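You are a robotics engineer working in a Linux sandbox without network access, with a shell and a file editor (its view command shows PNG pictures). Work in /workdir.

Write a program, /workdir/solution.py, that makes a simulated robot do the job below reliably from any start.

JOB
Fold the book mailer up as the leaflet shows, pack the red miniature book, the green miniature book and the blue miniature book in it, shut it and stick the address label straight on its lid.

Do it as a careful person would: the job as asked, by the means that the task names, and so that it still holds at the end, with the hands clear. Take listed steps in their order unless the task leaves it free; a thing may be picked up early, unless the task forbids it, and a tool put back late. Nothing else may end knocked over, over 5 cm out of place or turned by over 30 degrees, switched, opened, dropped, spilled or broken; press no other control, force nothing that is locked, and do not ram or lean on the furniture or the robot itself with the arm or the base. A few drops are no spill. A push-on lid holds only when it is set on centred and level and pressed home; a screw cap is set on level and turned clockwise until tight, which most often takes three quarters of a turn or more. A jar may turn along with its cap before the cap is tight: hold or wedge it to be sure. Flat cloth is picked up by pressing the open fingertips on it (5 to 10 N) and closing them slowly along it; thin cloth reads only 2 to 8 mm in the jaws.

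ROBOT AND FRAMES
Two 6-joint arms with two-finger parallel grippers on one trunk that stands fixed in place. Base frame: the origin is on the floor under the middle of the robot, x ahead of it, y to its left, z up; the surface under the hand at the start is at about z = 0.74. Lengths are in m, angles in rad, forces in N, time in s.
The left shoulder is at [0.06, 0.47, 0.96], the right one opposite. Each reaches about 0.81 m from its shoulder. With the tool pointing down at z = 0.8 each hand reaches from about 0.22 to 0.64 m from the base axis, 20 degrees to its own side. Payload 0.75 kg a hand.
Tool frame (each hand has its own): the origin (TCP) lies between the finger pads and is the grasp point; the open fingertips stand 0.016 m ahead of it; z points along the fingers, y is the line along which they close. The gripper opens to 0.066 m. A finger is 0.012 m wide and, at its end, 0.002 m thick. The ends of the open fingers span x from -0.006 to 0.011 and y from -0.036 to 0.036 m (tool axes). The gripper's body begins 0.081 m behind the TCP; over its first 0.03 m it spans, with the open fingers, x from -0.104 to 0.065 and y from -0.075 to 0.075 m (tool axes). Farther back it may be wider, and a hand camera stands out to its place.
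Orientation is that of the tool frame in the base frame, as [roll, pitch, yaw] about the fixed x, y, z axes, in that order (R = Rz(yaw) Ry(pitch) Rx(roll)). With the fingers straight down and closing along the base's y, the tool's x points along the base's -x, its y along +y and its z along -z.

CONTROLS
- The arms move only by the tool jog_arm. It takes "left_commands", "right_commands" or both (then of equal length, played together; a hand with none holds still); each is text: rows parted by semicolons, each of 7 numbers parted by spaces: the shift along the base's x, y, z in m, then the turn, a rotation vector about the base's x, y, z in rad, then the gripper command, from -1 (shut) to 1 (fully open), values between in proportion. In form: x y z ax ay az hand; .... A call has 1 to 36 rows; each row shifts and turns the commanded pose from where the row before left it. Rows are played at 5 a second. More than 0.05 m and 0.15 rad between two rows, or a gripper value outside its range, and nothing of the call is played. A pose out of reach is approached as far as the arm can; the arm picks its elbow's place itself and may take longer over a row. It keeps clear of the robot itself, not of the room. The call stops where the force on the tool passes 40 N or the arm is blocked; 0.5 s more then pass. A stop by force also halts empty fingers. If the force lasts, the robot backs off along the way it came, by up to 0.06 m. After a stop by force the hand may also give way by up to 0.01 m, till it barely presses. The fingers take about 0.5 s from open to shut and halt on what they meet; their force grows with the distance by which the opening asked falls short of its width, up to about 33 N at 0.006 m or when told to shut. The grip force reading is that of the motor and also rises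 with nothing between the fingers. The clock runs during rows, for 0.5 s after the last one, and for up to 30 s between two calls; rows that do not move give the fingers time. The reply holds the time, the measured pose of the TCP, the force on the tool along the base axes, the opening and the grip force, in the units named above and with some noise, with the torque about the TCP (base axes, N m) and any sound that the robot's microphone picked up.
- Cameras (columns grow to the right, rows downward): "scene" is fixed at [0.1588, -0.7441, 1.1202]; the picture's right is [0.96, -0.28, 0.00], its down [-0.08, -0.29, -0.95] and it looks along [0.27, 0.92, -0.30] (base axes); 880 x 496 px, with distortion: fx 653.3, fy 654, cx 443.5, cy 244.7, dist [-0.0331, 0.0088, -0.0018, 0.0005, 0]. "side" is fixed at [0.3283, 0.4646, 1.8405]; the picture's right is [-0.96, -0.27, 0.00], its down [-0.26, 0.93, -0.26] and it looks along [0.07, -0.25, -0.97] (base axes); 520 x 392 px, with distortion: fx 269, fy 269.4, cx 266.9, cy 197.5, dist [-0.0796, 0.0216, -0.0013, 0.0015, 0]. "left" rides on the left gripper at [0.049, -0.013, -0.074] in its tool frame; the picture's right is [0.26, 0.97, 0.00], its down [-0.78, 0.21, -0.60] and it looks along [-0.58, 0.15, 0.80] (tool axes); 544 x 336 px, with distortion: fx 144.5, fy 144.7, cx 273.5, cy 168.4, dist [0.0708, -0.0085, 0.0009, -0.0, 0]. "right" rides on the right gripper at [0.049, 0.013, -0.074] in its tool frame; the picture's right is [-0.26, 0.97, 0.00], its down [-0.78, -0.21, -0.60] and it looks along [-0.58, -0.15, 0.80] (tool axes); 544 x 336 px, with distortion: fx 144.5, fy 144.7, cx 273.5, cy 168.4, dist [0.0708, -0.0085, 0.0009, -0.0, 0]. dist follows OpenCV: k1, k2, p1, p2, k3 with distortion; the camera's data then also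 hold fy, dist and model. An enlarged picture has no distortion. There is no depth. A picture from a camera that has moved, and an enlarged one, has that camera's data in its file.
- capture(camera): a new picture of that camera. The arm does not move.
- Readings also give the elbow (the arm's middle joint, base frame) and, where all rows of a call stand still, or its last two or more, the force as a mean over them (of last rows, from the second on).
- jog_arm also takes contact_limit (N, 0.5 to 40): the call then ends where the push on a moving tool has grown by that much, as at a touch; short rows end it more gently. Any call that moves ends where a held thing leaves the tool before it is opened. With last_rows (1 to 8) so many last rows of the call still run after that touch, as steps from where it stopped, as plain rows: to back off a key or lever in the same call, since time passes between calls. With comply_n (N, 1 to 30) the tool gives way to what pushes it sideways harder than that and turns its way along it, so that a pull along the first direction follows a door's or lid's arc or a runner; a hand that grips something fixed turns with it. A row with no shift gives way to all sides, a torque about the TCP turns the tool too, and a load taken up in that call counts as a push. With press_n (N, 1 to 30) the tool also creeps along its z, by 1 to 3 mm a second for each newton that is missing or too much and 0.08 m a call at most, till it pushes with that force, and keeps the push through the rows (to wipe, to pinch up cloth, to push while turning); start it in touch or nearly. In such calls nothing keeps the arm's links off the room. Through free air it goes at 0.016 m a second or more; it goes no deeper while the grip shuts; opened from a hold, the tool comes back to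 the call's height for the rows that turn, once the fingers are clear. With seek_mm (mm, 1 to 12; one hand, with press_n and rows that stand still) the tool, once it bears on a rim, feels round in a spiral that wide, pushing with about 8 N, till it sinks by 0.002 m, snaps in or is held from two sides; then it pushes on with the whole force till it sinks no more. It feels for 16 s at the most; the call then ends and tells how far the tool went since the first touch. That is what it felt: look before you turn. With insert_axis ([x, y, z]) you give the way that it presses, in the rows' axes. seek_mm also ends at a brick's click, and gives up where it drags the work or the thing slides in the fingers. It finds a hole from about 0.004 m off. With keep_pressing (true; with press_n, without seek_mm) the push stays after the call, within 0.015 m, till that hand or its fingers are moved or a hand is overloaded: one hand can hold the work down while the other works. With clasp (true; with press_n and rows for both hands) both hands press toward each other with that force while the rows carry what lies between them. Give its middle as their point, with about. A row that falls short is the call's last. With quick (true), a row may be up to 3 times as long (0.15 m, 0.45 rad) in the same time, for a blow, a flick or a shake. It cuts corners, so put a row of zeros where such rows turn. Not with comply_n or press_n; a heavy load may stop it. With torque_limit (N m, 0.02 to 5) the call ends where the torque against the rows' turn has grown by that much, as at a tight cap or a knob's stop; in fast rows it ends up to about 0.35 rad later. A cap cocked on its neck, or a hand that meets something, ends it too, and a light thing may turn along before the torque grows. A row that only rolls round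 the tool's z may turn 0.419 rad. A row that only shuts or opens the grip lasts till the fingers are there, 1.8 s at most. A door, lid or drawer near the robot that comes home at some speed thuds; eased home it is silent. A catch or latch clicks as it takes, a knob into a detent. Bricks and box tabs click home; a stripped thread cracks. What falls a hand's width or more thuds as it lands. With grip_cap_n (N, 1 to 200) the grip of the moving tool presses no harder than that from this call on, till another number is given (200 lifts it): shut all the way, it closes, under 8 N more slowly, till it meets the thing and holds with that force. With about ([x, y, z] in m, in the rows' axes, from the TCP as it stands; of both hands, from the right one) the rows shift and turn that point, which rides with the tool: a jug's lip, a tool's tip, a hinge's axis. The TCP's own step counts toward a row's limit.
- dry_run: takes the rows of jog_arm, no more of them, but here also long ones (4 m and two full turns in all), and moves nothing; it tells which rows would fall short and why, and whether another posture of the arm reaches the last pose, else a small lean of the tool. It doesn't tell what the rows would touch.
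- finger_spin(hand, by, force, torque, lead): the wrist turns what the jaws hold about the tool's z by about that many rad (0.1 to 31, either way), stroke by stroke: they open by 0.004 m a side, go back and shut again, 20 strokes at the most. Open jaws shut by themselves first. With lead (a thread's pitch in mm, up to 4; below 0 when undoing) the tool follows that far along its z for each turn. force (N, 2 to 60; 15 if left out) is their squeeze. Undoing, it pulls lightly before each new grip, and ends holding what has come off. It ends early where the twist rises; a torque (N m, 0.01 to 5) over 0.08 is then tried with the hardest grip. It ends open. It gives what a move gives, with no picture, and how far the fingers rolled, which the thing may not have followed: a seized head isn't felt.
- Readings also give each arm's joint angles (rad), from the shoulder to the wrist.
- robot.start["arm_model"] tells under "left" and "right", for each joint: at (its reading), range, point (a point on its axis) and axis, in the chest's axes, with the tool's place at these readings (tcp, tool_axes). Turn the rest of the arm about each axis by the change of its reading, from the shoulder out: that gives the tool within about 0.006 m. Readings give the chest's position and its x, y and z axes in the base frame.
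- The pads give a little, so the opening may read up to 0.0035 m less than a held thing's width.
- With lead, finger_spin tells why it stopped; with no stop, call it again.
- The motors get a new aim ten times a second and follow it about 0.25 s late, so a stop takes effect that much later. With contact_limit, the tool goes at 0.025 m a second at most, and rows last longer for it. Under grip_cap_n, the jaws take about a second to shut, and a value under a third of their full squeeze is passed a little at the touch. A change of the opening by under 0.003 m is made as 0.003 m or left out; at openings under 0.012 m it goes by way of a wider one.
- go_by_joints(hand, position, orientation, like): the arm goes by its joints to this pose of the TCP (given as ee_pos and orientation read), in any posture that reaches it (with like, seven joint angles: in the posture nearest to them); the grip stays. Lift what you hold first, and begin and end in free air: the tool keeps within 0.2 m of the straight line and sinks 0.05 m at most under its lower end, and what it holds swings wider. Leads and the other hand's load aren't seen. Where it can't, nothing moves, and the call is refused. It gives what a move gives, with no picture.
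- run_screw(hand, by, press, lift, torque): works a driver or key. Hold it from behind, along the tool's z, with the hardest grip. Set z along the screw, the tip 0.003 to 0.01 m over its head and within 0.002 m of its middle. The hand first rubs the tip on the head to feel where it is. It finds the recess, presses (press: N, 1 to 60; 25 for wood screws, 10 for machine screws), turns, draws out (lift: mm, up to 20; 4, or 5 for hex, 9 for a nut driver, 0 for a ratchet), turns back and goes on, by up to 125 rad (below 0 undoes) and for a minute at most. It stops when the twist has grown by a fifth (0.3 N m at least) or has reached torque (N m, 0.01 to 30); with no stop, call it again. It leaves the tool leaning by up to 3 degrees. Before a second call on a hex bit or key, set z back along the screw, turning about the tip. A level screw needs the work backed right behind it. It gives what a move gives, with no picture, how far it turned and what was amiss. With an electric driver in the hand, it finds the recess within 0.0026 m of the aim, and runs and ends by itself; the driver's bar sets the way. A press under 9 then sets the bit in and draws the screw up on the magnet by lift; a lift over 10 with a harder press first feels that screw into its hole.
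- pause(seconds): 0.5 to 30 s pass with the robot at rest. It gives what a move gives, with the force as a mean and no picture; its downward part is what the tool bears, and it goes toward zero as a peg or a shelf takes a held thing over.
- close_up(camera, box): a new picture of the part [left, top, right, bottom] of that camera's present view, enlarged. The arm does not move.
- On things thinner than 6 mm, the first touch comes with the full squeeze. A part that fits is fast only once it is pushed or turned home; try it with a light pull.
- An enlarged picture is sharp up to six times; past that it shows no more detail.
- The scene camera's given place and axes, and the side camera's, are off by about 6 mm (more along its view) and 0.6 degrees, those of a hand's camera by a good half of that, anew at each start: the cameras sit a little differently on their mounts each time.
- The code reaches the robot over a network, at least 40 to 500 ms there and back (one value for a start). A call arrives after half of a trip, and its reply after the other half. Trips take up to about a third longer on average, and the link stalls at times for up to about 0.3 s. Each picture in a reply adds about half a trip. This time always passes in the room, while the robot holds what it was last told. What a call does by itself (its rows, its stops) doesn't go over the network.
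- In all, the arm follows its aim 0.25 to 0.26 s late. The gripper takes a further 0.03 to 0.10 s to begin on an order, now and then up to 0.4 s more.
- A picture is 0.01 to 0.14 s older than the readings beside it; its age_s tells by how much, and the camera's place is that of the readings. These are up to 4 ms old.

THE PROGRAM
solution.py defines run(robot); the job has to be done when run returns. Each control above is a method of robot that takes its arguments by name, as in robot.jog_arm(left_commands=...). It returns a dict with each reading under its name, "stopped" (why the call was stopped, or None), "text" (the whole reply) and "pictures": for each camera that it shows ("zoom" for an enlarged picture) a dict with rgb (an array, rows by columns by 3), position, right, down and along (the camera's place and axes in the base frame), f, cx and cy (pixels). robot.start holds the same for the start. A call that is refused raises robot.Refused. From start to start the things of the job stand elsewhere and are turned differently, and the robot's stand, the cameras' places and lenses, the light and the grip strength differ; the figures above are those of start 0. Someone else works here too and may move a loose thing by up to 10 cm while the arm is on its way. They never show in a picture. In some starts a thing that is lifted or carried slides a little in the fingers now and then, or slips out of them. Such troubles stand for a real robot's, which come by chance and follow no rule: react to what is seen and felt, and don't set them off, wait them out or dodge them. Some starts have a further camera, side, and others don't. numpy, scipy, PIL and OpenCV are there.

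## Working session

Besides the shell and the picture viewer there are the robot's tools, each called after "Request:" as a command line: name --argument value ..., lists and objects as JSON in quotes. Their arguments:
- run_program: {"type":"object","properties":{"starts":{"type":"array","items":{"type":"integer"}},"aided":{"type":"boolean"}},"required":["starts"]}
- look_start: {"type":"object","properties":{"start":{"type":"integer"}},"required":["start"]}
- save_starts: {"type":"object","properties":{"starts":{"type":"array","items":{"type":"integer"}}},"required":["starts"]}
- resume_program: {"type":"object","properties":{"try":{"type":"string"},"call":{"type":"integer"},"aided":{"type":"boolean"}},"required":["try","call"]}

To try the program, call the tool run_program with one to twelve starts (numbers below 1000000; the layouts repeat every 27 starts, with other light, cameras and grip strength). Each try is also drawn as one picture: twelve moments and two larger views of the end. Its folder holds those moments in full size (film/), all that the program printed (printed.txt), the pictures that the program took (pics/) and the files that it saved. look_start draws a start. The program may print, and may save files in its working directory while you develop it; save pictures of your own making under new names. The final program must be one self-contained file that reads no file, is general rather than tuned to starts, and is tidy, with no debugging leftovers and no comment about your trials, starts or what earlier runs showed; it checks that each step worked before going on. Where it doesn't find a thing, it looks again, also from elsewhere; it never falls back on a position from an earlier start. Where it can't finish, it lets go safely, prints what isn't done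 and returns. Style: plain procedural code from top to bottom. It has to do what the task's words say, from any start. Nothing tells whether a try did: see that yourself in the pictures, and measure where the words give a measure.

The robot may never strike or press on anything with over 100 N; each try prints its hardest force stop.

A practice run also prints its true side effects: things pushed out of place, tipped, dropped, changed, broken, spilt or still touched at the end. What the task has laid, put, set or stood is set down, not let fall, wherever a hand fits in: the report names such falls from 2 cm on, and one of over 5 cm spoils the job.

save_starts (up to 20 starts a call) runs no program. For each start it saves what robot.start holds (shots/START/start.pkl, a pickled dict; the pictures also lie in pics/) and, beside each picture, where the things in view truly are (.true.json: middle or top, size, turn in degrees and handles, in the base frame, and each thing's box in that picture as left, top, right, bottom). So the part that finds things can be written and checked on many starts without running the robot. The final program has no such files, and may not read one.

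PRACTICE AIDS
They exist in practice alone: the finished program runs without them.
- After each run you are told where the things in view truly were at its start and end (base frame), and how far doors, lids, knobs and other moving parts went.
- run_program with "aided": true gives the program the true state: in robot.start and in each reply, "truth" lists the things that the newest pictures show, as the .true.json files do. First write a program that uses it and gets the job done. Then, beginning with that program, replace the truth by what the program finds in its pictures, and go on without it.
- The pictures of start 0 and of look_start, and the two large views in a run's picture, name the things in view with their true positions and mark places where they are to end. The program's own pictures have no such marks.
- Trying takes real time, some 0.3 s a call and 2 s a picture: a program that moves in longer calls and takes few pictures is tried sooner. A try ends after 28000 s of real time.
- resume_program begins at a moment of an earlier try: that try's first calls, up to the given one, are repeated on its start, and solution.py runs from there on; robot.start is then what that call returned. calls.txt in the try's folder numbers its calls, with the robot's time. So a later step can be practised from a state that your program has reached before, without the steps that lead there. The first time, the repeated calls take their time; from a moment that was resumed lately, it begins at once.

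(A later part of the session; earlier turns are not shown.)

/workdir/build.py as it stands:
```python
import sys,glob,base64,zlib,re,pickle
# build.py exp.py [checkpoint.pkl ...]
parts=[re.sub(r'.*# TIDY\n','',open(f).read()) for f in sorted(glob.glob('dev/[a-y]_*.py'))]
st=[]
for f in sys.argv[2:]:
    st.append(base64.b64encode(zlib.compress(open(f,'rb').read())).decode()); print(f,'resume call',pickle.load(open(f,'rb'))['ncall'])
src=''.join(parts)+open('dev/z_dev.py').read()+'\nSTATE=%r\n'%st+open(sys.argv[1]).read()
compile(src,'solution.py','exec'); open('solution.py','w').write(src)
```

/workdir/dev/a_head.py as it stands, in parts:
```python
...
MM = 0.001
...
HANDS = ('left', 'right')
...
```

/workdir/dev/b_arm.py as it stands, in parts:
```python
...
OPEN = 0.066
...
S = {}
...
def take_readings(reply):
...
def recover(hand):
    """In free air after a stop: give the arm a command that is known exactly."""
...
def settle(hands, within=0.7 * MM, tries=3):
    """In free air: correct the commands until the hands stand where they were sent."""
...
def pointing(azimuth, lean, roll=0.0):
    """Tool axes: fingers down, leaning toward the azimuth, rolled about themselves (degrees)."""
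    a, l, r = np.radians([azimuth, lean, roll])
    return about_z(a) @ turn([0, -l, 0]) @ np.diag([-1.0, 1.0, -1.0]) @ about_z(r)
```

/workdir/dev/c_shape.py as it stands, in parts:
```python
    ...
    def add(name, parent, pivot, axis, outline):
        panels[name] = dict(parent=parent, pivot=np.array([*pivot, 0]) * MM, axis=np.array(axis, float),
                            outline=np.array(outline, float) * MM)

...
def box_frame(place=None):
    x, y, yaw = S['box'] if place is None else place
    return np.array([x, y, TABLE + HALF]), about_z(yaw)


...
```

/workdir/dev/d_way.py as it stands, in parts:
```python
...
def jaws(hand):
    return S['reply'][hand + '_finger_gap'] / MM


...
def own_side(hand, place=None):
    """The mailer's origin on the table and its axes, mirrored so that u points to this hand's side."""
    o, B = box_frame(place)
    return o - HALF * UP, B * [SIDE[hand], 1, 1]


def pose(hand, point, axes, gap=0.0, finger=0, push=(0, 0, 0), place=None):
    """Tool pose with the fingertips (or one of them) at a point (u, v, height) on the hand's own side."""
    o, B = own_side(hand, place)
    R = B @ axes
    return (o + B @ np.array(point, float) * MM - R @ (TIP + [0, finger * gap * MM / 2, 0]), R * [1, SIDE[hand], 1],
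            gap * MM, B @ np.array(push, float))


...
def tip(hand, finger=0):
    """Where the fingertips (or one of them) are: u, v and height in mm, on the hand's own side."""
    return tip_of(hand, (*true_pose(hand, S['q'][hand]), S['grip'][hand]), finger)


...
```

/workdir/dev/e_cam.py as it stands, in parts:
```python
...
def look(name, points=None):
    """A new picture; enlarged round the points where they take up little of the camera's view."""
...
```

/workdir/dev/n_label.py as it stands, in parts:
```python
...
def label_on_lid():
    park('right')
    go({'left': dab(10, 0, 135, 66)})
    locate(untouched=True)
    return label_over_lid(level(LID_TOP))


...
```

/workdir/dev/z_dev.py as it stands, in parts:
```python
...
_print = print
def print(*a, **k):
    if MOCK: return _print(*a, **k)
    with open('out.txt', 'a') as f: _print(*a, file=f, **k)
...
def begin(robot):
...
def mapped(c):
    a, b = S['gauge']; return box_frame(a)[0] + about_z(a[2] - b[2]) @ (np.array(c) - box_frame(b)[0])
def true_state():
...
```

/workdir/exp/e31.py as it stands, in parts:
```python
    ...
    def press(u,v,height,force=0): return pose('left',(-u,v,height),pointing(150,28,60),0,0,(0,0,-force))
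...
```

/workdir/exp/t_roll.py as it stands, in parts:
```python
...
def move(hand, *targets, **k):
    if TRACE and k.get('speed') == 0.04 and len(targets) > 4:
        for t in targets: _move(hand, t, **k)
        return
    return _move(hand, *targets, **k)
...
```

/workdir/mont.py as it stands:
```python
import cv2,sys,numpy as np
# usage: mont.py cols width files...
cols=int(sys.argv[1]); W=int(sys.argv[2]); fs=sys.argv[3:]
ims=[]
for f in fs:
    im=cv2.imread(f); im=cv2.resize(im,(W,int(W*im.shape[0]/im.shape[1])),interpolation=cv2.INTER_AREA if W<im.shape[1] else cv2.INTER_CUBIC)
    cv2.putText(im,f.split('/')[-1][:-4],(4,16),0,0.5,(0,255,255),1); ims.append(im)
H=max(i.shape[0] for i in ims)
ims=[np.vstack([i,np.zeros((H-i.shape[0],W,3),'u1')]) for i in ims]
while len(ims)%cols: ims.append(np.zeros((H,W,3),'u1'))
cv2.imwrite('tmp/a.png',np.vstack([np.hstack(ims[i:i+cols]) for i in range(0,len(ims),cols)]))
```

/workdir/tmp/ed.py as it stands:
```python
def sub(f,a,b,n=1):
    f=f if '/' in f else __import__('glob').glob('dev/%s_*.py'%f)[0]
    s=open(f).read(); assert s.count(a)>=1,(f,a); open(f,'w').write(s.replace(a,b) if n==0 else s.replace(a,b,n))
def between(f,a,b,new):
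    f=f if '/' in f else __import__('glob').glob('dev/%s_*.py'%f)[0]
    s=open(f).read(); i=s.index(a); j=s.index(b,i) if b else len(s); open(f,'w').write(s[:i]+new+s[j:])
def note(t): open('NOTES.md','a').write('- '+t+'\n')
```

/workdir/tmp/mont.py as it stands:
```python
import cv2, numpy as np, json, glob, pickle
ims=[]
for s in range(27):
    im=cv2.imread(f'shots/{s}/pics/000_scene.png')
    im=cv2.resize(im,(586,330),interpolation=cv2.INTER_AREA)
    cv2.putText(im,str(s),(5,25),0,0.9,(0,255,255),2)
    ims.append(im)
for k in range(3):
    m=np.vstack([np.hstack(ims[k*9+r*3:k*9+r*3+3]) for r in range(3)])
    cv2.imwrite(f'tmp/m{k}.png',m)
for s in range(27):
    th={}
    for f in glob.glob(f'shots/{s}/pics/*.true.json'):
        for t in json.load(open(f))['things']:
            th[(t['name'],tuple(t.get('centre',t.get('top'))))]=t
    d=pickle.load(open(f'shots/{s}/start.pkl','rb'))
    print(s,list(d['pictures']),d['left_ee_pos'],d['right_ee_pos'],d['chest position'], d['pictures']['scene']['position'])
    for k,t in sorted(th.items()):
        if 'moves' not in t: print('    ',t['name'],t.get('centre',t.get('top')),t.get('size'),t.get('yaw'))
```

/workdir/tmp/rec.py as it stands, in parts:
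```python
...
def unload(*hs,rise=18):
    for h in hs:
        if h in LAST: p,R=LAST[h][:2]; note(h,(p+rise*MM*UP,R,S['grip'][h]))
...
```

```bash
cd /workdir; sed -n 612,636p runs/135_start173/calls.txt | tr '\n' ';'; echo; sed -n '/>> pack the green/,/>> pack the blue/p' runs/135_start174/out.txt | cut -c1-200;  sed -n '/>> stick the label/,$p' runs/135_start174/out.txt | cut -c1-200; for d in runs/135_* runs/126_* runs/118_* runs/116_*; do echo $d $(grep -A3 'label held' $d/out.txt | sed -E 's/np.float64//; s/array//; s/stick_label.label_on_lid//; s/([0-9]\.[0-9]{2})[0-9]+/\1/g; s/ n[0-9]+ s.*//' | tr -s ' ' | tr '\n' '|' | cut -c1-190); done
```

```text
612 1088.7 s jog_arm;613 1089.0 s close_up;614 1089.4 s capture;615 1091.2 s jog_arm;616 1092.4 s jog_arm;617 1093.7 s jog_arm;618 1094.9 s jog_arm;619 1095.2 s capture;620 1095.7 s capture;621 1102.3 s jog_arm;622 1103.3 s jog_arm;623 1104.5 s jog_arm;624 1105.7 s jog_arm;625 1106.9 s jog_arm;626 1108.9 s jog_arm;627 1111.2 s jog_arm;628 1112.4 s jog_arm;629 1116.0 s jog_arm;630 1118.1 s jog_arm;631 1123.5 s jog_arm;632 1130.0 s jog_arm;633 1130.4 s close_up;634 1130.8 s close_up;635 1131.5 s capture;636 1131.9 s capture;
>> pack the green book [438, 797s] 387,0,-90 B88 F90 LW-10 RW-19
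   plan pack_stances left 20 None
   grip 18.5
trying to pack the green book: the book is not in the hand
    ~ 458 look_afresh m[0,0,0] n342 s0.74 tilt0 L-2 LW-9 RW-18 | e[1,-1,0] 
>> pack the green book #2 [458, 832s] 386,-1,-90 B88 F88 LW-9 RW-18
   plan pack_stances left 20 None
   grip 53.0
   grip 53.0
    ~ 476 pack_book/lay_book m[0,0,0] n228 s0.86  | e[1,-1,0] 
    ~ 486 k_book/seat_book/look_in m[0,1,0] n279 s0.89  | e[1,0,0] 
   book green [-27.9  -0.4   0.6] [[60, 6, 10, 0], [-27, -2, 10, 0]]
    ~ 495 k_book/seat_book/look_in m[0,0,0] n285 s0.89  | e[1,0,0] 
   book green [-57.6   1.5  -2.2] [[61, 6, 10, 0], [-57, 1, 10, -3]]
>> pack the blue book [496, 890s] 387,0,-91 B88 F90 LW-9 RW-19
>> stick the label on [681, 1215s] 366,19,-90 B92 F88 LW90 L85 RW90 T90
   plan label_stances right 31 None
   label grip 194 -0.59
   TEXT 688 ["right hand out of reach, approached as far as the arm can: row 4 (row 4: the arm would meet the robot's body; short by 0"]
   STOP 688 take_label:2332 the right hand falls short {'right': 4} ('r', [616, -179, 78], [0.9, -1.3, 3.2], [-59, 26, 123, 13, 85, -83])
trying to stick the label on: the right hand falls short
    ~ 695 look_afresh m[0,1,0] n457 s0.82 tilt0 L85 LW83 RW84 | e[1,-1,0] LW=89(-6) RW=90(-6)
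>> stick the label on #2 [695, 1241s] 367,19,-90 B91 F88 LW83 L85 RW84 T88
   plan label_stances right 31 None
trying to stick the label on: the label is out of reach
    ~ 703 look_afresh m[0,0,0] n463 s0.83 tilt0 L85 LW66 RW79 | e[1,-1,0] LW=89(-23) RW=90(-12)
>> stick the label on #3 [703, 1257s] 367,19,-90 B91 F88 LW66 L85 RW79 T88
   plan label_stances right 31 None
   label grip 179 -0.21
    ~ 721 stick_label/lay_label/c m[-1,0,0] n178 s0.92  | e[0,0,0] L=91(-6) RW=90(-12)
   label seen [ 6.5  1.  -1.1]
    label [ 7.9 -0.6 94. ] -0.7 21
   label held (np.float64(181.59686939004186), array([ 21.6, -36.5]))
    ~ 739 stick_label/label_on_lid m[1,0,0] n421 s0.90  | e[1,-1,0] L=92(-6) RW=90(-12)
   label seen [ 6.3 -1.7 -1.5]
    label [ 5.6 -1.8 64. ] -1.9 3
    ~ 754 stick_label/label_on_lid m[0,0,0] n430 s0.90  | e[1,-1,0] RW=90(-12)
   label seen [ 6.2 -1.6 -1.2]
    label [ 6.  -1.5 64. ] -1.7 3
    ~ 759 stick_label m[0,0,0] n458 s0.82 L85 | e[1,-1,0] LW=89(-23) RW=90(-12)
DONE 367,18,-90 B91 F88 LW66 L85 RW79 T88
cpu 91
runs/135_start173 label held ((177.26), ([ 18.9, -36.6]))| tight route right -0.09 [ -6.3 137. ]| ~ 634 m[17,-6,2]| label seen [ 9.4 -2.1 8. ]|
runs/135_start174 label held ((181.59), ([ 21.6, -36.5]))| ~ 739 m[1,0,0]| label seen [ 6.3 -1.7 -1.5]| label [ 5.6 -1.8 64. ] -1.9 3|
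runs/135_start175 label held ((177.36), ([ 20.9, -37.9]))| tight route right -0.03 [ -5.6 132.9]| ~ 665 m[0,0,0]| label seen [ 6.7 -1.8 -0.1]|
runs/135_start176 label held ((177.57), ([ 19. , -39.5]))| ~ 662 m[1,-1,0]| label seen [ 5.7 -0.9 -0.6]| label [ 5.6 -1.9 64. ] -0.7 3|
runs/135_start177 label held ((177.12), ([ 19.6, -36.1]))| ~ 655 m[0,-1,0]| label seen [ 6. -2.8 -1.5]| label [ 6.2 -3.3 64. ] -1.4 3|
runs/135_start178 label held ((177.26), ([ 19.8, -37. ]))| ~ 636 m[0,0,0]| label seen [ 6.9 -2.6 -1.1]| label [ 7.4 -3.6 64. ] -1.2 3|
runs/135_start179 label held ((176.63), ([ 18.4, -37.2]))| ~ 657 m[0,-1,0]| label seen [ 5.4 -2.1 -0.6]| label [ 4.3 -3. 64. ] -0.7 3|
runs/135_start180 label held ((178.21), ([ 19.3, -35.9]))| tight route right -0.20 [ -5.5 137.9]| ~ 647 m[0,0,0]| label seen [ 5.2 -2.6 1.7]|
runs/135_start181 label held ((177.16), ([ 19.1, -38. ]))| tight route right -0.23 [ -6.3 138.5]| ~ 659 m[0,-1,0]| label seen [ 4.4 -3.1 -0. ]|
runs/135_start182 label held ((191.92), ([ 21.3, -38.3]))| ~ 657 m[0,-2,0]| label seen [ 8.4 -1.1 -1.3]| label [ 8.1 -2.6 64. ] -1.3 3|
runs/135_start183 label held ((176.89), ([ 19.3, -37.9]))| ~ 688 m[-1,-1,0]| label seen [ 4.8 -1.7 -2. ]| label [ 4.7 -2.3 64. ] -2.1 3|
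runs/135_start184 label held ((176.50), ([ 18.5, -36.5]))| tight route right -0.69 [ -6. 138.9]| ~ 621 m[1,-1,0]| label seen [ 6.8 -1.2 -1.1]|
runs/126_start152 label held ((177.56), ([ 19.3, -36. ]))| ~ 628 m[0,-1,0]| label seen [ 4.9 -1.3 0.6]| ~ 643 m[-1,0,0]|
runs/126_start162 label held ((177.64), ([ 18., -40.]))| ~ 610 m[0,0,0]| label seen [ 6.1 -2.2 -1.3]| ~ 625 m[0,0,0]|
runs/126_start163 label held ((177.87), ([ 19.9, -35.4]))| ~ 611 m[-1,-1,0]| label seen [ 5.6 -1.2 -0.2]| ~ 626 m[0,0,0]|
runs/126_start164 label held ((177.36), ([ 21.3, -34.1]))| tight route right -0.63 [ -5.4 140.2]| ~ 660 m[-1,-1,0]| label seen [ 7.7 0.4 -0.1]|
runs/126_start165 label held ((176.82), ([ 18.1, -37. ]))| tight route right -0.67 [ -6.5 139. ]| ~ 648 m[0,-1,0]| label seen [ 7. -1.4 1. ]|
runs/126_start166
runs/126_start167
runs/126_start168 label held ((176.87), ([ 19.3, -36.3]))| ~ 644 m[37,-8,6]| label seen [ 5.8 -1.4 -0.5]| ~ 660 m[2,0,0]|
runs/126_start169 label held ((177.17), ([ 19.7, -36. ]))| ~ 641 m[-1,0,0]| label seen [ 7.6 -1.8 0.9]| ~ 656 m[0,0,0]|
runs/126_start170 label held ((177.57), ([ 18.8, -36.6]))| ~ 625 m[0,-1,0]| label seen [ 7.7 -0.3 -2.3]| ~ 640 m[0,0,0]|
runs/126_start171 label held ((176.59), ([ 19.7, -34.7]))| ~ 654 m[0,0,0]| label seen [ 6.2 -3.5 0.1]| ~ 669 m[0,0,0]|
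runs/126_start172 label held ((179.89), ([ 17.9, -37.7]))| tight route right -0.57 [ -6.4 138.5]| ~ 614 m[-1,0,0]| label seen [ 6.3 -3.5 -1. ]|
runs/118_start136 label held ((176.69), ([ 18.8, -36.4]))| tight route right -0.83 [ -5.6 140. ]| ~ 664 m[0,0,0]| label seen [ 7.1 -1.5 -1.6]|
runs/118_start152
runs/118_start153 label held ((177.03), ([ 19.7, -35.3]))| ~ 618 m[0,0,0]| label seen [ 5.8 -0.6 0.2]| ~ 633 m[0,0,0]|
runs/118_start154 label held ((177.33), ([ 18.5, -39.2]))| ~ 672 m[5,1,2]| label seen [ 8.6 -1.7 0.6]| ~ 687 m[0,0,0]|
runs/118_start155 label held ((189.55), ([ 20.4, -37.2]))| ~ 639 m[1,1,0]| label seen [ 9.1 -4.1 0.8]| ~ 654 m[1,0,0]|
runs/118_start156 label held ((177.50), ([ 20.3, -36.1]))| ~ 647 m[0,1,0]| label seen [6.9 0.1 1. ]| ~ 662 m[0,0,0]|
runs/118_start157 label held ((177.12), ([ 18.9, -35.7]))| ~ 630 m[-1,-1,0]| label seen [10. 0.4 1.2]| ~ 645 m[0,0,0]|
runs/118_start158 label held ((177.05), ([ 19. , -35.8]))| tight route right -0.10 [ -5.7 136.8]| ~ 672 m[5,-3,2]| label seen [ 6.4 -2.2 -0.3]|
runs/118_start159 label held ((177.15), ([ 20.8, -35.8]))| ~ 598 m[-1,-1,0]| label seen [ 7.2 -0.8 0.1]| ~ 613 m[0,0,0]|
runs/118_start160 label held ((188.64), ([ 19.9, -35.8]))| ~ 619 m[6,1,2]| label seen [ 8. -1.1 -0.3]| ~ 634 m[1,0,0]|
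runs/118_start161 label held ((176.85), ([ 17.5, -37.1]))| ~ 604 m[0,0,0]| label seen [ 5.5 -3.8 -0.1]| ~ 619 m[0,0,0]|
runs/118_start63 label held ((177.23), ([ 18.6, -35.4]))| tight route right -0.78 [ -5.8 126.8]| ~ 632 m[-1,-1,0]| label seen [ 6.9 -2.8 -0.5]|
runs/116_start129 label held ((176.86), ([ 19.9, -35.9]))| tight route right -0.46 [ -5.3 138.2]| ~ 680 m[1,1,0]| label seen [10.3 -2. 0.9]|
runs/116_start135 label held ((177.40), ([ 18. , -36.7]))| ~ 627 m[1,-1,0]| label seen [ 5.5 -2.1 -1. ]| ~ 642 m[0,0,0]|
runs/116_start136
runs/116_start137 label held ((177.49), ([ 19.4, -38. ]))| ~ 631 m[1,1,0]| label seen [ 5.6 -2.5 -0.1]| ~ 646 m[0,0,0]|
runs/116_start138 label held ((177.85), ([ 18.2, -39.3]))| ~ 604 m[0,-1,1]| label seen [ 9.3 -1. 1.4]| ~ 619 m[0,0,0]|
runs/116_start140 label held ((177.88), ([ 17.8, -38.8]))| ~ 626 m[1,0,0]| label seen [ 4.9 -0.2 0.7]| ~ 641 m[0,0,0]|
runs/116_start141 label held ((178.05), ([ 17.4, -42. ]))| ~ 631 m[4,-3,2]| label seen [ 3.9 -2.2 0.4]| ~ 646 m[0,0,0]|
runs/116_start143 label held ((177.64), ([ 18.3, -36.8]))| ~ 628 m[0,-1,0]| label seen [10.7 -0.3 0.1]| ~ 643 m[0,0,0]|
runs/116_start145 label held ((179.79), ([ 19.5, -34.3]))| tight route right -0.17 [ -5.6 137.2]| ~ 599 m[19,-1,2]| label seen [ 7.7 -0. -1. ]|
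runs/116_start147 label held ((180.57), ([ 19.1, -37. ]))| ~ 642 m[7,-2,2]| label seen [10. 1.6 0.6]| ~ 657 m[0,0,0]|
runs/116_start149 label held ((177.56), ([ 19.8, -36.3]))| tight route right -0.32 [ -6.4 138.2]| ~ 630 m[0,0,0]| label seen [ 8.5 0.8 -1.2]|
runs/116_start151 label held ((176.42), ([ 17.8, -35. ]))| ~ 614 m[0,0,0]| label seen [ 5.4 -2.6 -0. ]| ~ 629 m[0,0,0]|
```

```bash
cd /workdir; cat dev/d_way.py; sed -n 52,128p dev/i_place.py
```

```text
# ---------------------------------------------------------------- ways through free air

FINGER_BALLS = np.array([(3.5, 1.5, 13, 5), (3.5, 5, 2, 9), (2, 10, -14, 15), (0, 14, -38, 23), (0, 14, -62, 24)]) * MM
HAND_BALLS = np.array([(0, y, -86, 25) for y in (-58, -29, 0, 29, 58)] + [(x, y, -94, 11) for x in (-25, 25) for y in (-69, 69)] + [
    (54, 0, -80, 27), (-55, 0, -115, 33), (-88, 0, -115, 33), (0, 0, -130, 50), (0, 0, -190, 38)]) * MM
ROBOT_STAND = dict(place=np.array([-0.13, 0.0, 0.0]), size=np.array([0.6, 1.6, 0.09]))


def tool_balls(gap):
    """The fingers and the gripper's body as balls in the tool's axes: x, y, z, radius."""
    finger = FINGER_BALLS + [0, gap / 2, 0, 0]
    return np.r_[finger, finger * [1, -1, 1, 1], HAND_BALLS]


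def balls(hand, q, gap):
    """The hand with what it holds and the forearm as balls: middles and radii."""
    p, R = true_pose(hand, q)
    joints = chain(hand, q)[2]
    local = np.r_[tool_balls(gap), S['load'][hand]]
    forearm = joints[2] + np.linspace(0, 0.85, 7)[:, None] * (joints[4] - joints[2])
    return np.r_[p + local[:, :3] @ R.T, forearm], np.r_[local[:, 3], [0.032] * 7]


def to_thing(points, thing):
    """Distances of points from an upright box that stands on the table."""
    x, y, yaw = thing['place']
    d = np.abs((points - [x, y, TABLE]) @ about_z(yaw)) - thing['size'] * [0.5, 0.5, 1]
    return np.linalg.norm(np.maximum(d, 0), axis=-1) + np.minimum(d.max(-1), 0)


def to_card(points):
    o, B = box_frame()
    return cKDTree(card_points(S['folds']) @ B.T + o).query(points)[0]


def clearances(hand, rows):
    """For each row, how far the arm is from the mailer, the other arm, the room's wall, the table and what stands on it."""
    middles, radii = map(np.array, zip(*[balls(hand, q, gap) for q, gap, _ in rows]))
    other, sizes = balls(OTHER[hand], S['aim'].get(OTHER[hand], S['q'][OTHER[hand]]), S['grip'][OTHER[hand]])
    gaps = [to_card(middles) - 3 * MM, middles[..., 2] - TABLE, S['wall'] - middles[..., 1], to_thing(middles, ROBOT_STAND) - 10 * MM,
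            (np.linalg.norm(middles[..., None, :] - other, axis=-1) - sizes).min(-1) - 5 * MM]
    return (np.min(gaps + [to_thing(middles, thing) for thing in S['things'].values()], 0) - radii).min(1)


def route(hand, p, R, gap=None):
    """Rows to a tool pose: straight if that is clear, else by way of places higher up or farther out."""
    gap = S['grip'][hand] if gap is None else gap
    q0, q1 = S['aim'][hand], posture(hand, p, R)
    ends = clearances(hand, [(q0, S['grip'][hand], FREE), (q1, gap, FREE)])

    def asides(q):
        P, Q = true_pose(hand, q)
        out = np.array([0, -SIDE[hand], 0.3])
        ways = [(0.0, q)]
        for shift in (0.04 * UP, -0.05 * Q[:, 2], 0.09 * UP, 0.1 * out, 0.15 * UP, 0.1 * out + 0.1 * UP, 0.2 * out,
                      0.18 * out + 0.14 * UP, 0.08 * UP - [0.08, 0, 0]):
            ways.append((np.linalg.norm(shift), true_solve(hand, P + shift, Q, q)))
        return [(length, aside) for length, aside in ways if aside is not None and aside[4] > 0.05]

    def margin(rows, first, last):
        """The least room to spare, where less is asked close to the ends of the way."""
        places = np.array([chain(hand, q)[0] for q, _, _ in rows])
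        asked = [15 * MM + 0 * places[:, 0]]
        for q, room, counts in ((q0, ends[0], first), (q1, ends[1], last)):
            asked += [room - 3 * MM + 0.15 * np.linalg.norm(places - chain(hand, q)[0], axis=1)] * counts
        return (clearances(hand, rows) - np.min(asked, 0)).min()

    best = (-np.inf, None)
    for _, a, b in sorted(((da + db, a, b) for da, a in asides(q0) for db, b in asides(q1)), key=lambda way: way[0]):
        stops = [q0] + [a] * (a is not q0) + [b] * (b is not q1) + [q1]
        rows = [row for start, end in zip(stops, stops[1:]) for row in swing(hand, start, end, gap)]
        room = margin(rows, 1, 1)
        if room > best[0] + 1 * MM:
            best = (room, rows)
        if room >= 0:
            break
    if best[0] < 0: print('   tight route', hand, best[0] / MM, ends / MM)  # DEV
    return best[1]


def go(targets, exact=False):
    """Move the hands one after the other through free air to (place, axes[, opening])."""
    for hand, target in targets.items():
        recover(hand)
        stopped = play({hand: route(hand, *target[:3])})
        if stopped:
            raise Trouble(stopped)
    if exact:
        settle(list(targets))


def move(hand, *poses, **pace):
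    """Lead a hand in straight lines through poses."""
    stopped = play({hand: glide(hand, poses, **pace)})
    if stopped:
        raise Trouble(stopped)


def press(hand, *poses, **pace):
    """Lead a hand through poses that press on something; a stop by force only shows that it presses, and is returned."""
    return play({hand: glide(hand, poses, **pace)})


def lag(hand, target):
    return target[0] - true_pose(hand, S['q'][hand])[0]


def creep(hand, poses, ahead=FREE):
    """Lead a loaded hand through poses one by one, aiming ahead by what it lags; returns how far ahead that is at the end."""
    for target in poses:
        move(hand, (target[0] + ahead, *target[1:]), speed=0.05)
        ahead = ahead + 0.8 * lag(hand, target)
        ahead /= max(1, np.linalg.norm(ahead) / (20 * MM))
    return ahead


def jaws(hand):
    return S['reply'][hand + '_finger_gap'] / MM


def limit_grip(hand, force):
    if S['cap'][hand] != force:
        play({hand: [(S['aim'][hand], S['grip'][hand], S['push'][hand])]}, grip_cap_n=force)
        S['cap'][hand] = force


def drawn_back(target, by):
    """A pose drawn back along the fingers by so many mm."""
    return target[0] - by * MM * target[1][:, 2], target[1], target[2], FREE


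def aimed(hand):
    return (*true_pose(hand, S['aim'][hand]), S['grip'][hand], FREE)


def withdraw(hand, by):
    move(hand, drawn_back(aimed(hand), by), speed=0.12)


def unload(*hands, rise=18):
    """Take the push off the fingertips, then lift them straight up."""
    rows = {}
    for hand in hands:
        p, R, gap, _ = aimed(hand)
        p = np.r_[true_pose(hand, S['q'][hand])[0][:2], p[2]]
        rows[hand] = glide(hand, [(p + height * MM * UP, R, gap, FREE) for height in (0, 4, rise)], 0.1)
    play(rows)


def let_go(hand, gap=40, by=60):
    """Take the push off, open the fingers and draw them back."""
    p, R, grip, _ = aimed(hand)
    move(hand, (p, R, grip, FREE), *[(p, R, gap * MM, FREE)] * 3)
    S['pinch'].pop(hand, None)
    withdraw(hand, by)


# ---------------------------------------------------------------- poses on the mailer
# Steps are written for the right hand, in mm from the middle of the base, and mirrored for the left.


def own_side(hand, place=None):
    """The mailer's origin on the table and its axes, mirrored so that u points to this hand's side."""
    o, B = box_frame(place)
    return o - HALF * UP, B * [SIDE[hand], 1, 1]


def pose(hand, point, axes, gap=0.0, finger=0, push=(0, 0, 0), place=None):
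    """Tool pose with the fingertips (or one of them) at a point (u, v, height) on the hand's own side."""
    o, B = own_side(hand, place)
    R = B @ axes
    return (o + B @ np.array(point, float) * MM - R @ (TIP + [0, finger * gap * MM / 2, 0]), R * [1, SIDE[hand], 1],
            gap * MM, B @ np.array(push, float))


def tip_of(hand, target, finger=0):
    o, B = own_side(hand)
    return B.T @ (target[0] + target[1] @ (TIP + [0, SIDE[hand] * finger * target[2] / 2, 0]) - o) / MM


def tip(hand, finger=0):
    """Where the fingertips (or one of them) are: u, v and height in mm, on the hand's own side."""
    return tip_of(hand, (*true_pose(hand, S['q'][hand]), S['grip'][hand]), finger)


def lower_finger(axes):
    return -np.sign(axes[2, 1])


def swung(name, angle, point):
    """Where a point (u, v, height in mm) of the flat blank gets to as one crease folds, and the turn."""
    panel = PANELS[name]
    r, pivot = turn(panel['axis'] * np.radians(angle)), (panel['pivot'] + HALF * UP) / MM
    return pivot + r @ (np.array(point, float) - pivot), r


def facing(along, closing):
    """Tool axes with the fingers along one direction and closing as nearly as possible along another."""
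    z = unit(along)
    x = unit(cross(np.asarray(closing, float), z))
    return np.array([x, cross(z, x), z]).T


def follow(hand, path, start, end, finger=0, speed=0.05, within=1.0, stray=None):
    """Lead a fingertip along path(angle) until it has truly come to the end; False if it does not."""
    goal = tip_of(hand, path(end), finger)
    tangent = tip_of(hand, path(end + 0.5), finger) - tip_of(hand, path(end - 0.5), finger)
    aim = end
    for _ in range(5):
        move(hand, *[path(a) for a in np.linspace(start, aim, 2 + int(abs(aim - start) / 6))[1:]], speed=speed)
        miss = goal - tip(hand, finger)
        behind = miss @ tangent / (tangent @ tangent)
        if stray is not None and miss @ stray < -1:
            return False
        if behind < within:
            return True
        start, aim = aim, min(aim + 1.3 * behind, end + 35)
    return behind < 3 * within
def parked(hand, place=None):
    for u, v in [(205, -20), (205, -60), (235, -80), (260, -120), (300, -150)]:
        target = pose(hand, (u, v, 185), pointing(180, 23, 0), 66, place=place)
        if ease(hand, *target[:2]) > 0:
            break
    return target


def park(*hands):
    """Wait beside the mailer, looking at it, out of the other hand's way."""
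    for hand in hands:
        if hand in S['pinch']:
            let_go(hand)
        if np.linalg.norm(parked(hand)[0] - aimed(hand)[0]) > 25 * MM or S['grip'][hand] < OPEN / 2:
            go({hand: parked(hand)})


def ease(hand, p, R):
    """How far tool poses lie within the arm's reach and the wrist's range, as a length."""
    wrist = p - 0.2 * R[..., 2] - S['model'][hand]['point'][1]
    span = np.linalg.norm(wrist, axis=-1)
    rise = np.arcsin(wrist[..., 2] / span) + np.arccos(np.clip((0.306 ** 2 + span ** 2 - 0.3 ** 2) / (0.612 * span), -1, 1))
    forearm = unit(wrist - 0.306 * (np.cos(rise)[..., None] * unit(wrist * [1, 1, 0]) + np.sin(rise)[..., None] * UP))
    bend = np.degrees(np.arccos((forearm * R[..., 2]).sum(-1)))
    twist = np.degrees(np.arccos(np.clip((unit(cross(forearm, R[..., 2])) * R[..., 1]).sum(-1), -1, 1)))
    return np.min([0.59 - span, (np.degrees(rise) - 10.7) * 4 * MM, (bend - 12) * 2 * MM, (172 - twist) * 2 * MM], 0)


def at_places(points, places):
    """Points given in the mailer's axes, for each place of the mailer."""
    B = Rotation.from_euler('z', places[:, 2:]).as_matrix()
    return points @ B.transpose(0, 2, 1) + np.c_[places[:, :2], np.full(len(places), TABLE + HALF)][:, None]


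def thinned(points, cell):
    return points[np.unique((points / cell).round(), axis=0, return_index=True)[1]]


def hands_room(stances, places):
    """For each place of the mailer, the least room that the hands have in the stances (hand, pose) on it."""
    o, B = box_frame()
    room, low = np.full(len(places), np.inf), []
    for hand, (p, R, gap, _) in stances:
        frame = at_places(np.r_[[p - o], p - o + R.T] @ B, places)
        room = np.minimum(room, ease(hand, frame[:, 0], (frame[:, 1:] - frame[:, :1]).transpose(0, 2, 1)))
        low += [[*(p - o + R @ ball[:3]) @ B, ball[3]] for ball in tool_balls(gap)]
    low = thinned(np.array([ball for ball in low if ball[2] - ball[3] < 0.11]), 12 * MM)
    within = room > -AMPLE
    middles = at_places(low[:, :3], places[within])
    gaps = [to_thing(middles, ROBOT_STAND) - 12 * MM] + [to_thing(middles, thing) for thing in S['things'].values()]
    room[within] = np.minimum(room[within], (np.min(gaps, 0) - low[:, 3]).min(1))
    return room


def card_room(places):
    """For each place of the mailer, its distance from the other things."""
    frames = panel_frames(S['folds']).values()
    edges = np.concatenate([EDGE[EDGE_PANEL == k] @ R.T + t for k, (R, t) in enumerate(frames)])
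    points = at_places(thinned(edges[edges[:, 2] < 0.1], 20 * MM), places)
    return np.min([to_thing(points, thing).min(1) for thing in [ROBOT_STAND, *S['things'].values()]], 0)


def pinch_place(hand):
    """Where along the front wall a hand takes it: near its own corner, unless a wing stands there or soon will."""
    return -20 if len(S['packed']) == len(COLOURS) or fold(hand + ' wing') > 45 else 52


def on_front(hand, height=34, force=0, gap=0, v=-51.5, place=None):
    """The pose that pinches the front wall, a little short of upright so that the inner walls get past its rim."""
    out = turn([np.radians(90 - PINCHED_AT), 0, 0])
    point = (S['pinch'].get(hand, pinch_place(hand)), v + 32 * out[1, 2], height)
    return pose(hand, point, out @ facing(pointing(180, 25)[:, 2], (0, 1, 0)), gap, push=(0, 0, -force), place=place)


def pinch_stances(hand):
    return [(hand, on_front(hand, 85, 0, 44)), (hand, on_front(hand, gap=44))]
```

```bash
cd /workdir; ls runs/135_start173/ck_598.pkl; cat > exp/peek.py <<'EOF'
def run(robot):
    robot = begin(robot)
    take_readings(robot.start)
    S['truth'] = []
    o, B = box_frame()
    pts = o + np.array([[u, v, h] for u in (-110, 130) for v in (-60, 60) for h in (0, 110)]) * MM @ B.T
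    for c in ['left', 'right']: look(c)
    look('scene', pts)
    box, folds = true_state(); d = B.T @ (box_frame(box)[0] - o) * 1000
    L = [t for t in S['truth'] if t['name'] == 'address label'][-1]
    _print('box %.0f,%.0f,%.1f tilt%.1f' % (d[0], d[1], np.degrees(box[2] - S['box'][2]), folds['base']), 'label', B.T @ (mapped(L['centre']) - o) * 1000, round(L['yaw'] - np.degrees(S['gauge'][1][2] - S['gauge'][0][2] + S['box'][2]), 1), L['tilt'],
          *['| %s %s g%.1f F%s' % (h[0], tip(h).round().astype(int).tolist(), jaws(h), (own_side(h)[1].T @ S['reply'][h + '_wrist_force']).round().astype(int).tolist()) for h in HANDS])
EOF
python3 build.py exp/peek.py runs/135_start173/ck_598.pkl
```

```text
runs/135_start173/ck_598.pkl
runs/135_start173/ck_598.pkl resume call 598
```

Request:
resume_program --try "135_start173" --call 628 --aided true

```text
start 173: the program ran to its end; ended at 1114 s after 3 calls; force stops 1, the hardest at 40 N; side effects: parcel label is still touched; picture: runs/136_start173/film.png
truly, at the start (base frame, m): book mailer middle [0.377, 0.075, 0.741], turned -116.0 degrees; miniature book middle [0.57, 0.324, 0.76], turned 8.0 degrees; book mailer inside top [0.38, 0.073, 0.743], turned -116.0 degrees; miniature book middle [0.549, 0.43, 0.76], turned 11.0 degrees; miniature book middle [0.528, 0.535, 0.76], turned 14.0 degrees; address label middle [0.378, -0.344, 0.815], turned -87.0 degrees; book mailer right front ear middle [0.25, 0.0, 0.741], turned to -0.0 degrees (shut 90.0, open 0.0); book mailer right outer wall middle [0.318, -0.047, 0.741], turned to -0.0 degrees (shut 90.0, open 0.0); book mailer right wall top middle [0.303, -0.078, 0.741], turned to -0.0 degrees (shut 90.0, open 0.0); book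 mailer right inner wall middle [0.289, -0.109, 0.741], turned to -0.0 degrees (shut 90.0, open 0.0); book mailer front wall middle [0.302, 0.111, 0.741], turned to 0.0 degrees (shut 90.0, open 0.0); book mailer right back ear middle [0.397, -0.071, 0.741], turned to 0.0 degrees (shut 90.0, open 0.0); book mailer back wall middle [0.452, 0.039, 0.741], turned to -0.0 degrees (shut 90.0, open 0.0); book mailer right lid wing middle [0.475, -0.1, 0.741], turned to 0.0 degrees (shut 90.0, open 0.0); book mailer left front ear middle [0.356, 0.221, 0.741], turned to -0.0 degrees (shut 90.0, open 0.0); book mailer lid middle [0.525, 0.004, 0.741], turned to -0.0 degrees (shut 90.0, open 0.0)
truly, at the end (base frame, m): book mailer middle [0.383, 0.09, 0.741], turned -85.0 degrees; miniature book middle [0.39, 0.032, 0.751], turned -87.0 degrees; book mailer inside top [0.387, 0.091, 0.743], turned -85.0 degrees; miniature book middle [0.382, 0.151, 0.751], turned -90.0 degrees; miniature book middle [0.384, 0.086, 0.751], turned -87.0 degrees; address label middle [0.386, 0.084, 0.817], turned -84.0 degrees; book mailer lid middle [0.384, 0.09, 0.802], turned to 91.5 degrees (shut 90.0, open 0.0); book mailer back wall middle [0.434, 0.095, 0.773], turned to 91.2 degrees (shut 90.0, open 0.0); book mailer right wall top middle [0.392, -0.01, 0.804], turned to 94.6 degrees (shut 90.0, open 0.0); book mailer right lid wing middle [0.393, -0.002, 0.779], turned to 89.0 degrees (shut 90.0, open 0.0); book mailer tuck flap middle [0.335, 0.086, 0.772], turned to 88.1 degrees (shut 90.0, open 0.0); book mailer front wall middle [0.332, 0.086, 0.773], turned to 89.2 degrees (shut 90.0, open 0.0); book mailer right front ear middle [0.363, -0.012, 0.772], turned to 89.4 degrees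 (shut 90.0, open 0.0); book mailer right inner wall middle [0.392, -0.006, 0.773], turned to 84.7 degrees (shut 90.0, open 0.0); book mailer right outer wall middle [0.393, -0.013, 0.773], turned to 89.6 degrees (shut 90.0, open 0.0); book mailer right back ear middle [0.42, -0.007, 0.771], turned to 89.5 degrees (shut 90.0, open 0.0)
truly, parts that move: book mailer right front ear turns from 90 (shut) to 0 (open) degrees: -0 at the start, -73.9 to 172 on the way, 89.4 at the end; book mailer right outer wall turns from 90 (shut) to 0 (open) degrees: -0 at the start, -0.7 to 90.5 on the way, 89.6 at the end; book mailer right wall top turns from 90 (shut) to 0 (open) degrees: -0 at the start, -0.4 to 98.9 on the way, 94.6 at the end; book mailer right inner wall turns from 90 (shut) to 0 (open) degrees: -0 at the start, -0 to 112 on the way, 84.7 at the end; book mailer front wall turns from 90 (shut) to 0 (open) degrees: 0 at the start, 0 to 159.9 on the way, 89.2 at the end; book mailer right back ear turns from 90 (shut) to 0 (open) degrees: 0 at the start, -41.4 to 172 on the way, 89.5 at the end; book mailer back wall turns from 90 (shut) to 0 (open) degrees: -0 at the start, -0 to 124.4 on the way, 91.2 at the end; book mailer right lid wing turns from 90 (shut) to 0 (open) degrees: 0 at the start, -15.1 to 172 on the way, 89 at the end
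box 0,1,-0.1 tilt0.0 label [ 6.3  1.5 75.5] 1.0 46 | l [-3, 32, 66] g0.0 F[7, -4, 13] | r [27, -29, 86] g0.1 F[7, -5, 6]
```

Request:
resume_program --try "135_start173" --call 630 --aided true

```text
start 173: the program ran to its end; ended at 1119 s after 3 calls; force stops 0; side effects: none; picture: runs/137_start173/film.png
truly, at the start (base frame, m): book mailer middle [0.377, 0.075, 0.741], turned -116.0 degrees; miniature book middle [0.57, 0.324, 0.76], turned 8.0 degrees; book mailer inside top [0.38, 0.073, 0.743], turned -116.0 degrees; miniature book middle [0.549, 0.43, 0.76], turned 11.0 degrees; miniature book middle [0.528, 0.535, 0.76], turned 14.0 degrees; address label middle [0.378, -0.344, 0.815], turned -87.0 degrees; book mailer right front ear middle [0.25, 0.0, 0.741], turned to -0.0 degrees (shut 90.0, open 0.0); book mailer right outer wall middle [0.318, -0.047, 0.741], turned to -0.0 degrees (shut 90.0, open 0.0); book mailer right wall top middle [0.303, -0.078, 0.741], turned to -0.0 degrees (shut 90.0, open 0.0); book mailer right inner wall middle [0.289, -0.109, 0.741], turned to -0.0 degrees (shut 90.0, open 0.0); book mailer front wall middle [0.302, 0.111, 0.741], turned to 0.0 degrees (shut 90.0, open 0.0); book mailer right back ear middle [0.397, -0.071, 0.741], turned to 0.0 degrees (shut 90.0, open 0.0); book mailer back wall middle [0.452, 0.039, 0.741], turned to -0.0 degrees (shut 90.0, open 0.0); book mailer right lid wing middle [0.475, -0.1, 0.741], turned to 0.0 degrees (shut 90.0, open 0.0); book mailer left front ear middle [0.356, 0.221, 0.741], turned to -0.0 degrees (shut 90.0, open 0.0); book mailer lid middle [0.525, 0.004, 0.741], turned to -0.0 degrees (shut 90.0, open 0.0)
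truly, at the end (base frame, m): book mailer middle [0.382, 0.09, 0.741], turned -86.0 degrees; address label middle [0.38, 0.082, 0.804], turned -78.0 degrees; book mailer right wall top middle [0.389, -0.01, 0.804], turned to 94.6 degrees (shut 90.0, open 0.0); book mailer right front ear middle [0.36, -0.012, 0.772], turned to 89.5 degrees (shut 90.0, open 0.0); book mailer right lid wing middle [0.39, -0.002, 0.779], turned to 89.1 degrees (shut 90.0, open 0.0); book mailer lid middle [0.383, 0.09, 0.802], turned to 91.5 degrees (shut 90.0, open 0.0); book mailer right inner wall middle [0.389, -0.006, 0.773], turned to 84.7 degrees (shut 90.0, open 0.0); book mailer right outer wall middle [0.39, -0.013, 0.773], turned to 89.6 degrees (shut 90.0, open 0.0); book mailer back wall middle [0.433, 0.093, 0.773], turned to 91.1 degrees (shut 90.0, open 0.0); book mailer front wall middle [0.331, 0.086, 0.773], turned to 89.3 degrees (shut 90.0, open 0.0); book mailer tuck flap middle [0.334, 0.086, 0.772], turned to 88.1 degrees (shut 90.0, open 0.0); book mailer left wall top middle [0.375, 0.19, 0.804], turned to 94.6 degrees (shut 90.0, open 0.0); book mailer left lid wing middle [0.377, 0.182, 0.779], turned to 89.0 degrees (shut 90.0, open 0.0); book mailer left inner wall middle [0.375, 0.186, 0.773], turned to 84.8 degrees (shut 90.0, open 0.0); book mailer left outer wall middle [0.375, 0.193, 0.773], turned to 89.6 degrees (shut 90.0, open 0.0); book mailer left front ear middle [0.346, 0.188, 0.772], turned to 89.5 degrees (shut 90.0, open 0.0)
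truly, parts that move: book mailer right front ear turns from 90 (shut) to 0 (open) degrees: -0 at the start, -0 to 89.5 on the way, 89.5 at the end; book mailer right outer wall turns from 90 (shut) to 0 (open) degrees: -0 at the start, -0 to 89.6 on the way, 89.6 at the end; book mailer right wall top turns from 90 (shut) to 0 (open) degrees: -0 at the start, -0 to 94.6 on the way, 94.6 at the end; book mailer right inner wall turns from 90 (shut) to 0 (open) degrees: -0 at the start, -0 to 84.7 on the way, 84.7 at the end; book mailer front wall turns from 90 (shut) to 0 (open) degrees: 0 at the start, 0 to 89.3 on the way, 89.3 at the end; book mailer right back ear turns from 90 (shut) to 0 (open) degrees: 0 at the start, 0 to 0 on the way, 0 at the end; book mailer back wall turns from 90 (shut) to 0 (open) degrees: -0 at the start, -0 to 91.2 on the way, 91.1 at the end; book mailer right lid wing turns from 90 (shut) to 0 (open) degrees: 0 at the start, 0 to 89.1 on the way, 89.1 at the end
box 0,-1,-1.0 tilt0.0 label [ 7.8 -3.7 62.5] 7.0 3 | l [-4, 29, 107] g0.0 F[-1, 1, -8] | r [63, -36, 86] g11.6 F[-7, 9, -10]
```

```bash
cd /workdir; ls runs/136_start173/pics runs/137_start173/pics | grep png | tail -12; python3 mont.py 3 600 $(ls runs/136_start173/pics/*.png | tail -3) $(ls runs/137_start173/pics/*.png | tail -3)
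```

```text
686_left.png
687_right.png
688_zoom.png
689_left.png
690_right.png
691_zoom.png
```

View /workdir/tmp/a.png

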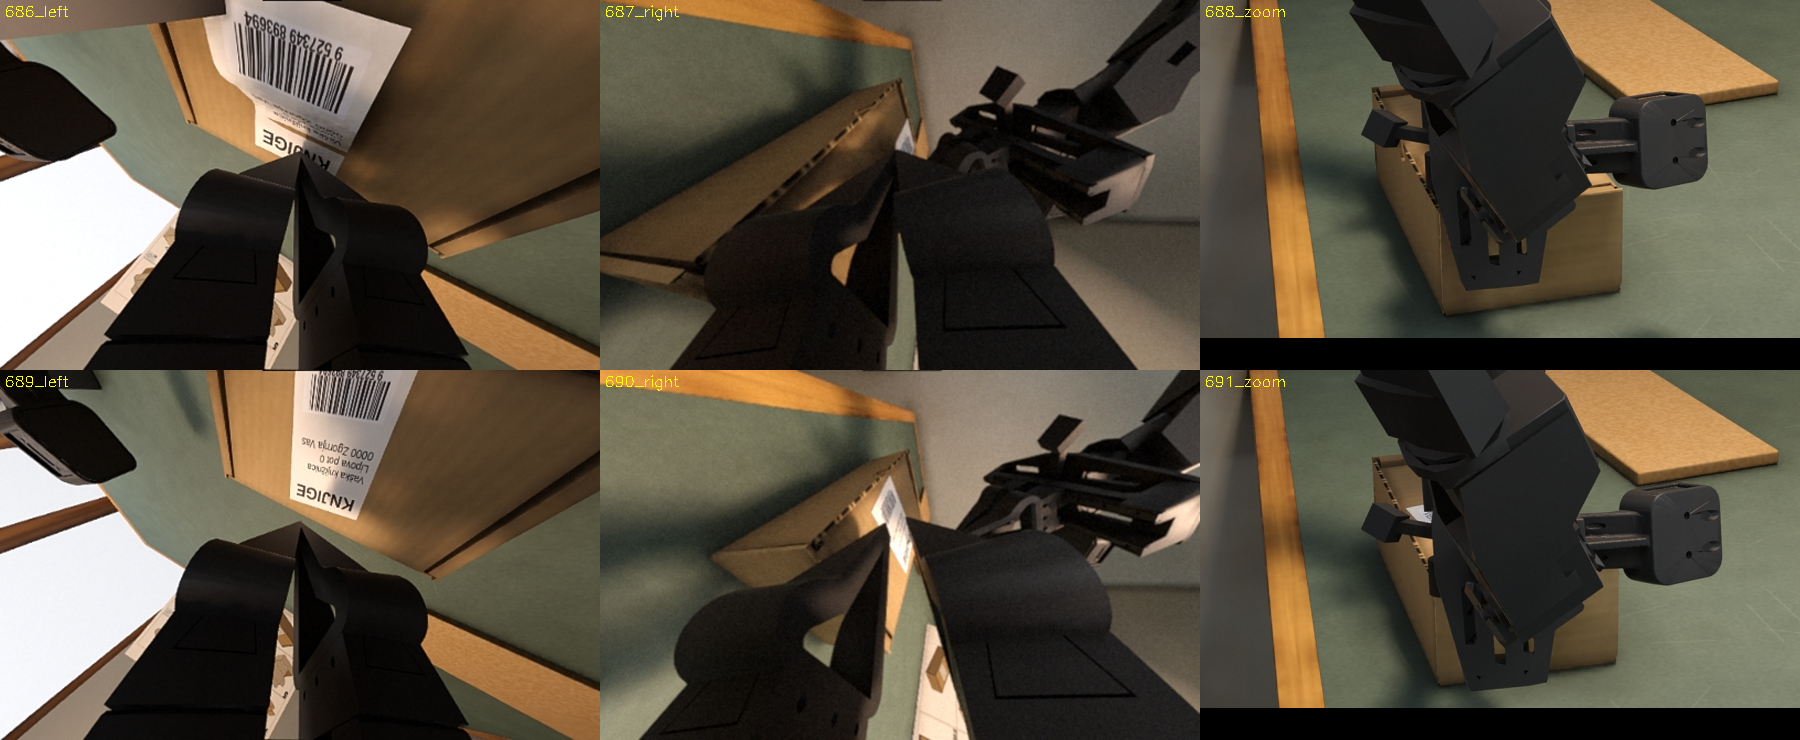

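```bash
cd /workdir; python3 - <<'EOF'
exec(open('tmp/ed.py').read())
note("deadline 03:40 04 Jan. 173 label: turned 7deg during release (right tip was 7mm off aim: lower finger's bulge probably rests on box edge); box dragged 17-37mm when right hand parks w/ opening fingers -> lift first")
EOF
cat > exp/t.py <<'EOF'
def lab(tag):
    S['truth'] = []; look('left'); look('side' if 'side' in S['lens'] else 'scene')
    box, folds = true_state(); o, B = box_frame(box)
    L = [t for t in S['truth'] if t['name'] == 'address label'][-1]
    print(tag, 'box', (box - S['box']) * [1000, 1000, 57.3], 'label', B.T @ (mapped(L['centre']) - o) * 1000, round(L['yaw'] - np.degrees(S['gauge'][1][2] - S['gauge'][0][2] + box[2]), 1), L['tilt'],
          *['| %s %s g%.1f F%s' % (h[0], tip(h).round(1).tolist(), jaws(h), (own_side(h)[1].T @ S['reply'][h + '_wrist_force']).round().astype(int).tolist()) for h in HANDS])
def twist(spot, by, force):
    def at(h, f=0, a=0): return pose('left', (-spot[0], spot[1], h), pointing(90 - a, 14, 180), 38, push=(0, 0, -f))
    move('left', at(80), speed=0.1); settle(['left'])
    press('left', at(66), at(64, force), at(64, force), speed=0.03)
    lab('pressed')
    press('left', at(64, force, by), at(64, force, by), spin=0.1)
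    lab('twisted %d' % force)
    unload('left')
    lab('lifted')
def run(robot):
    robot = begin(robot)
    take_readings(robot.start)
    for h in HANDS: S['unsure'].add(h); S['grip'][h] = OPEN; recover(h)
    S['things'].pop('label'); S['box'] = np.array([.376, .072, np.radians(-83)])
    middle, skew = label_on_lid()
    lab('start')
    twist(middle, -8, 3)
    middle, skew = label_on_lid()
    twist(middle, -8, 10)
    middle, skew = label_on_lid()
EOF
python3 build.py exp/t.py runs/135_start173/ck_598.pkl
```

```text
runs/135_start173/ck_598.pkl resume call 598
```

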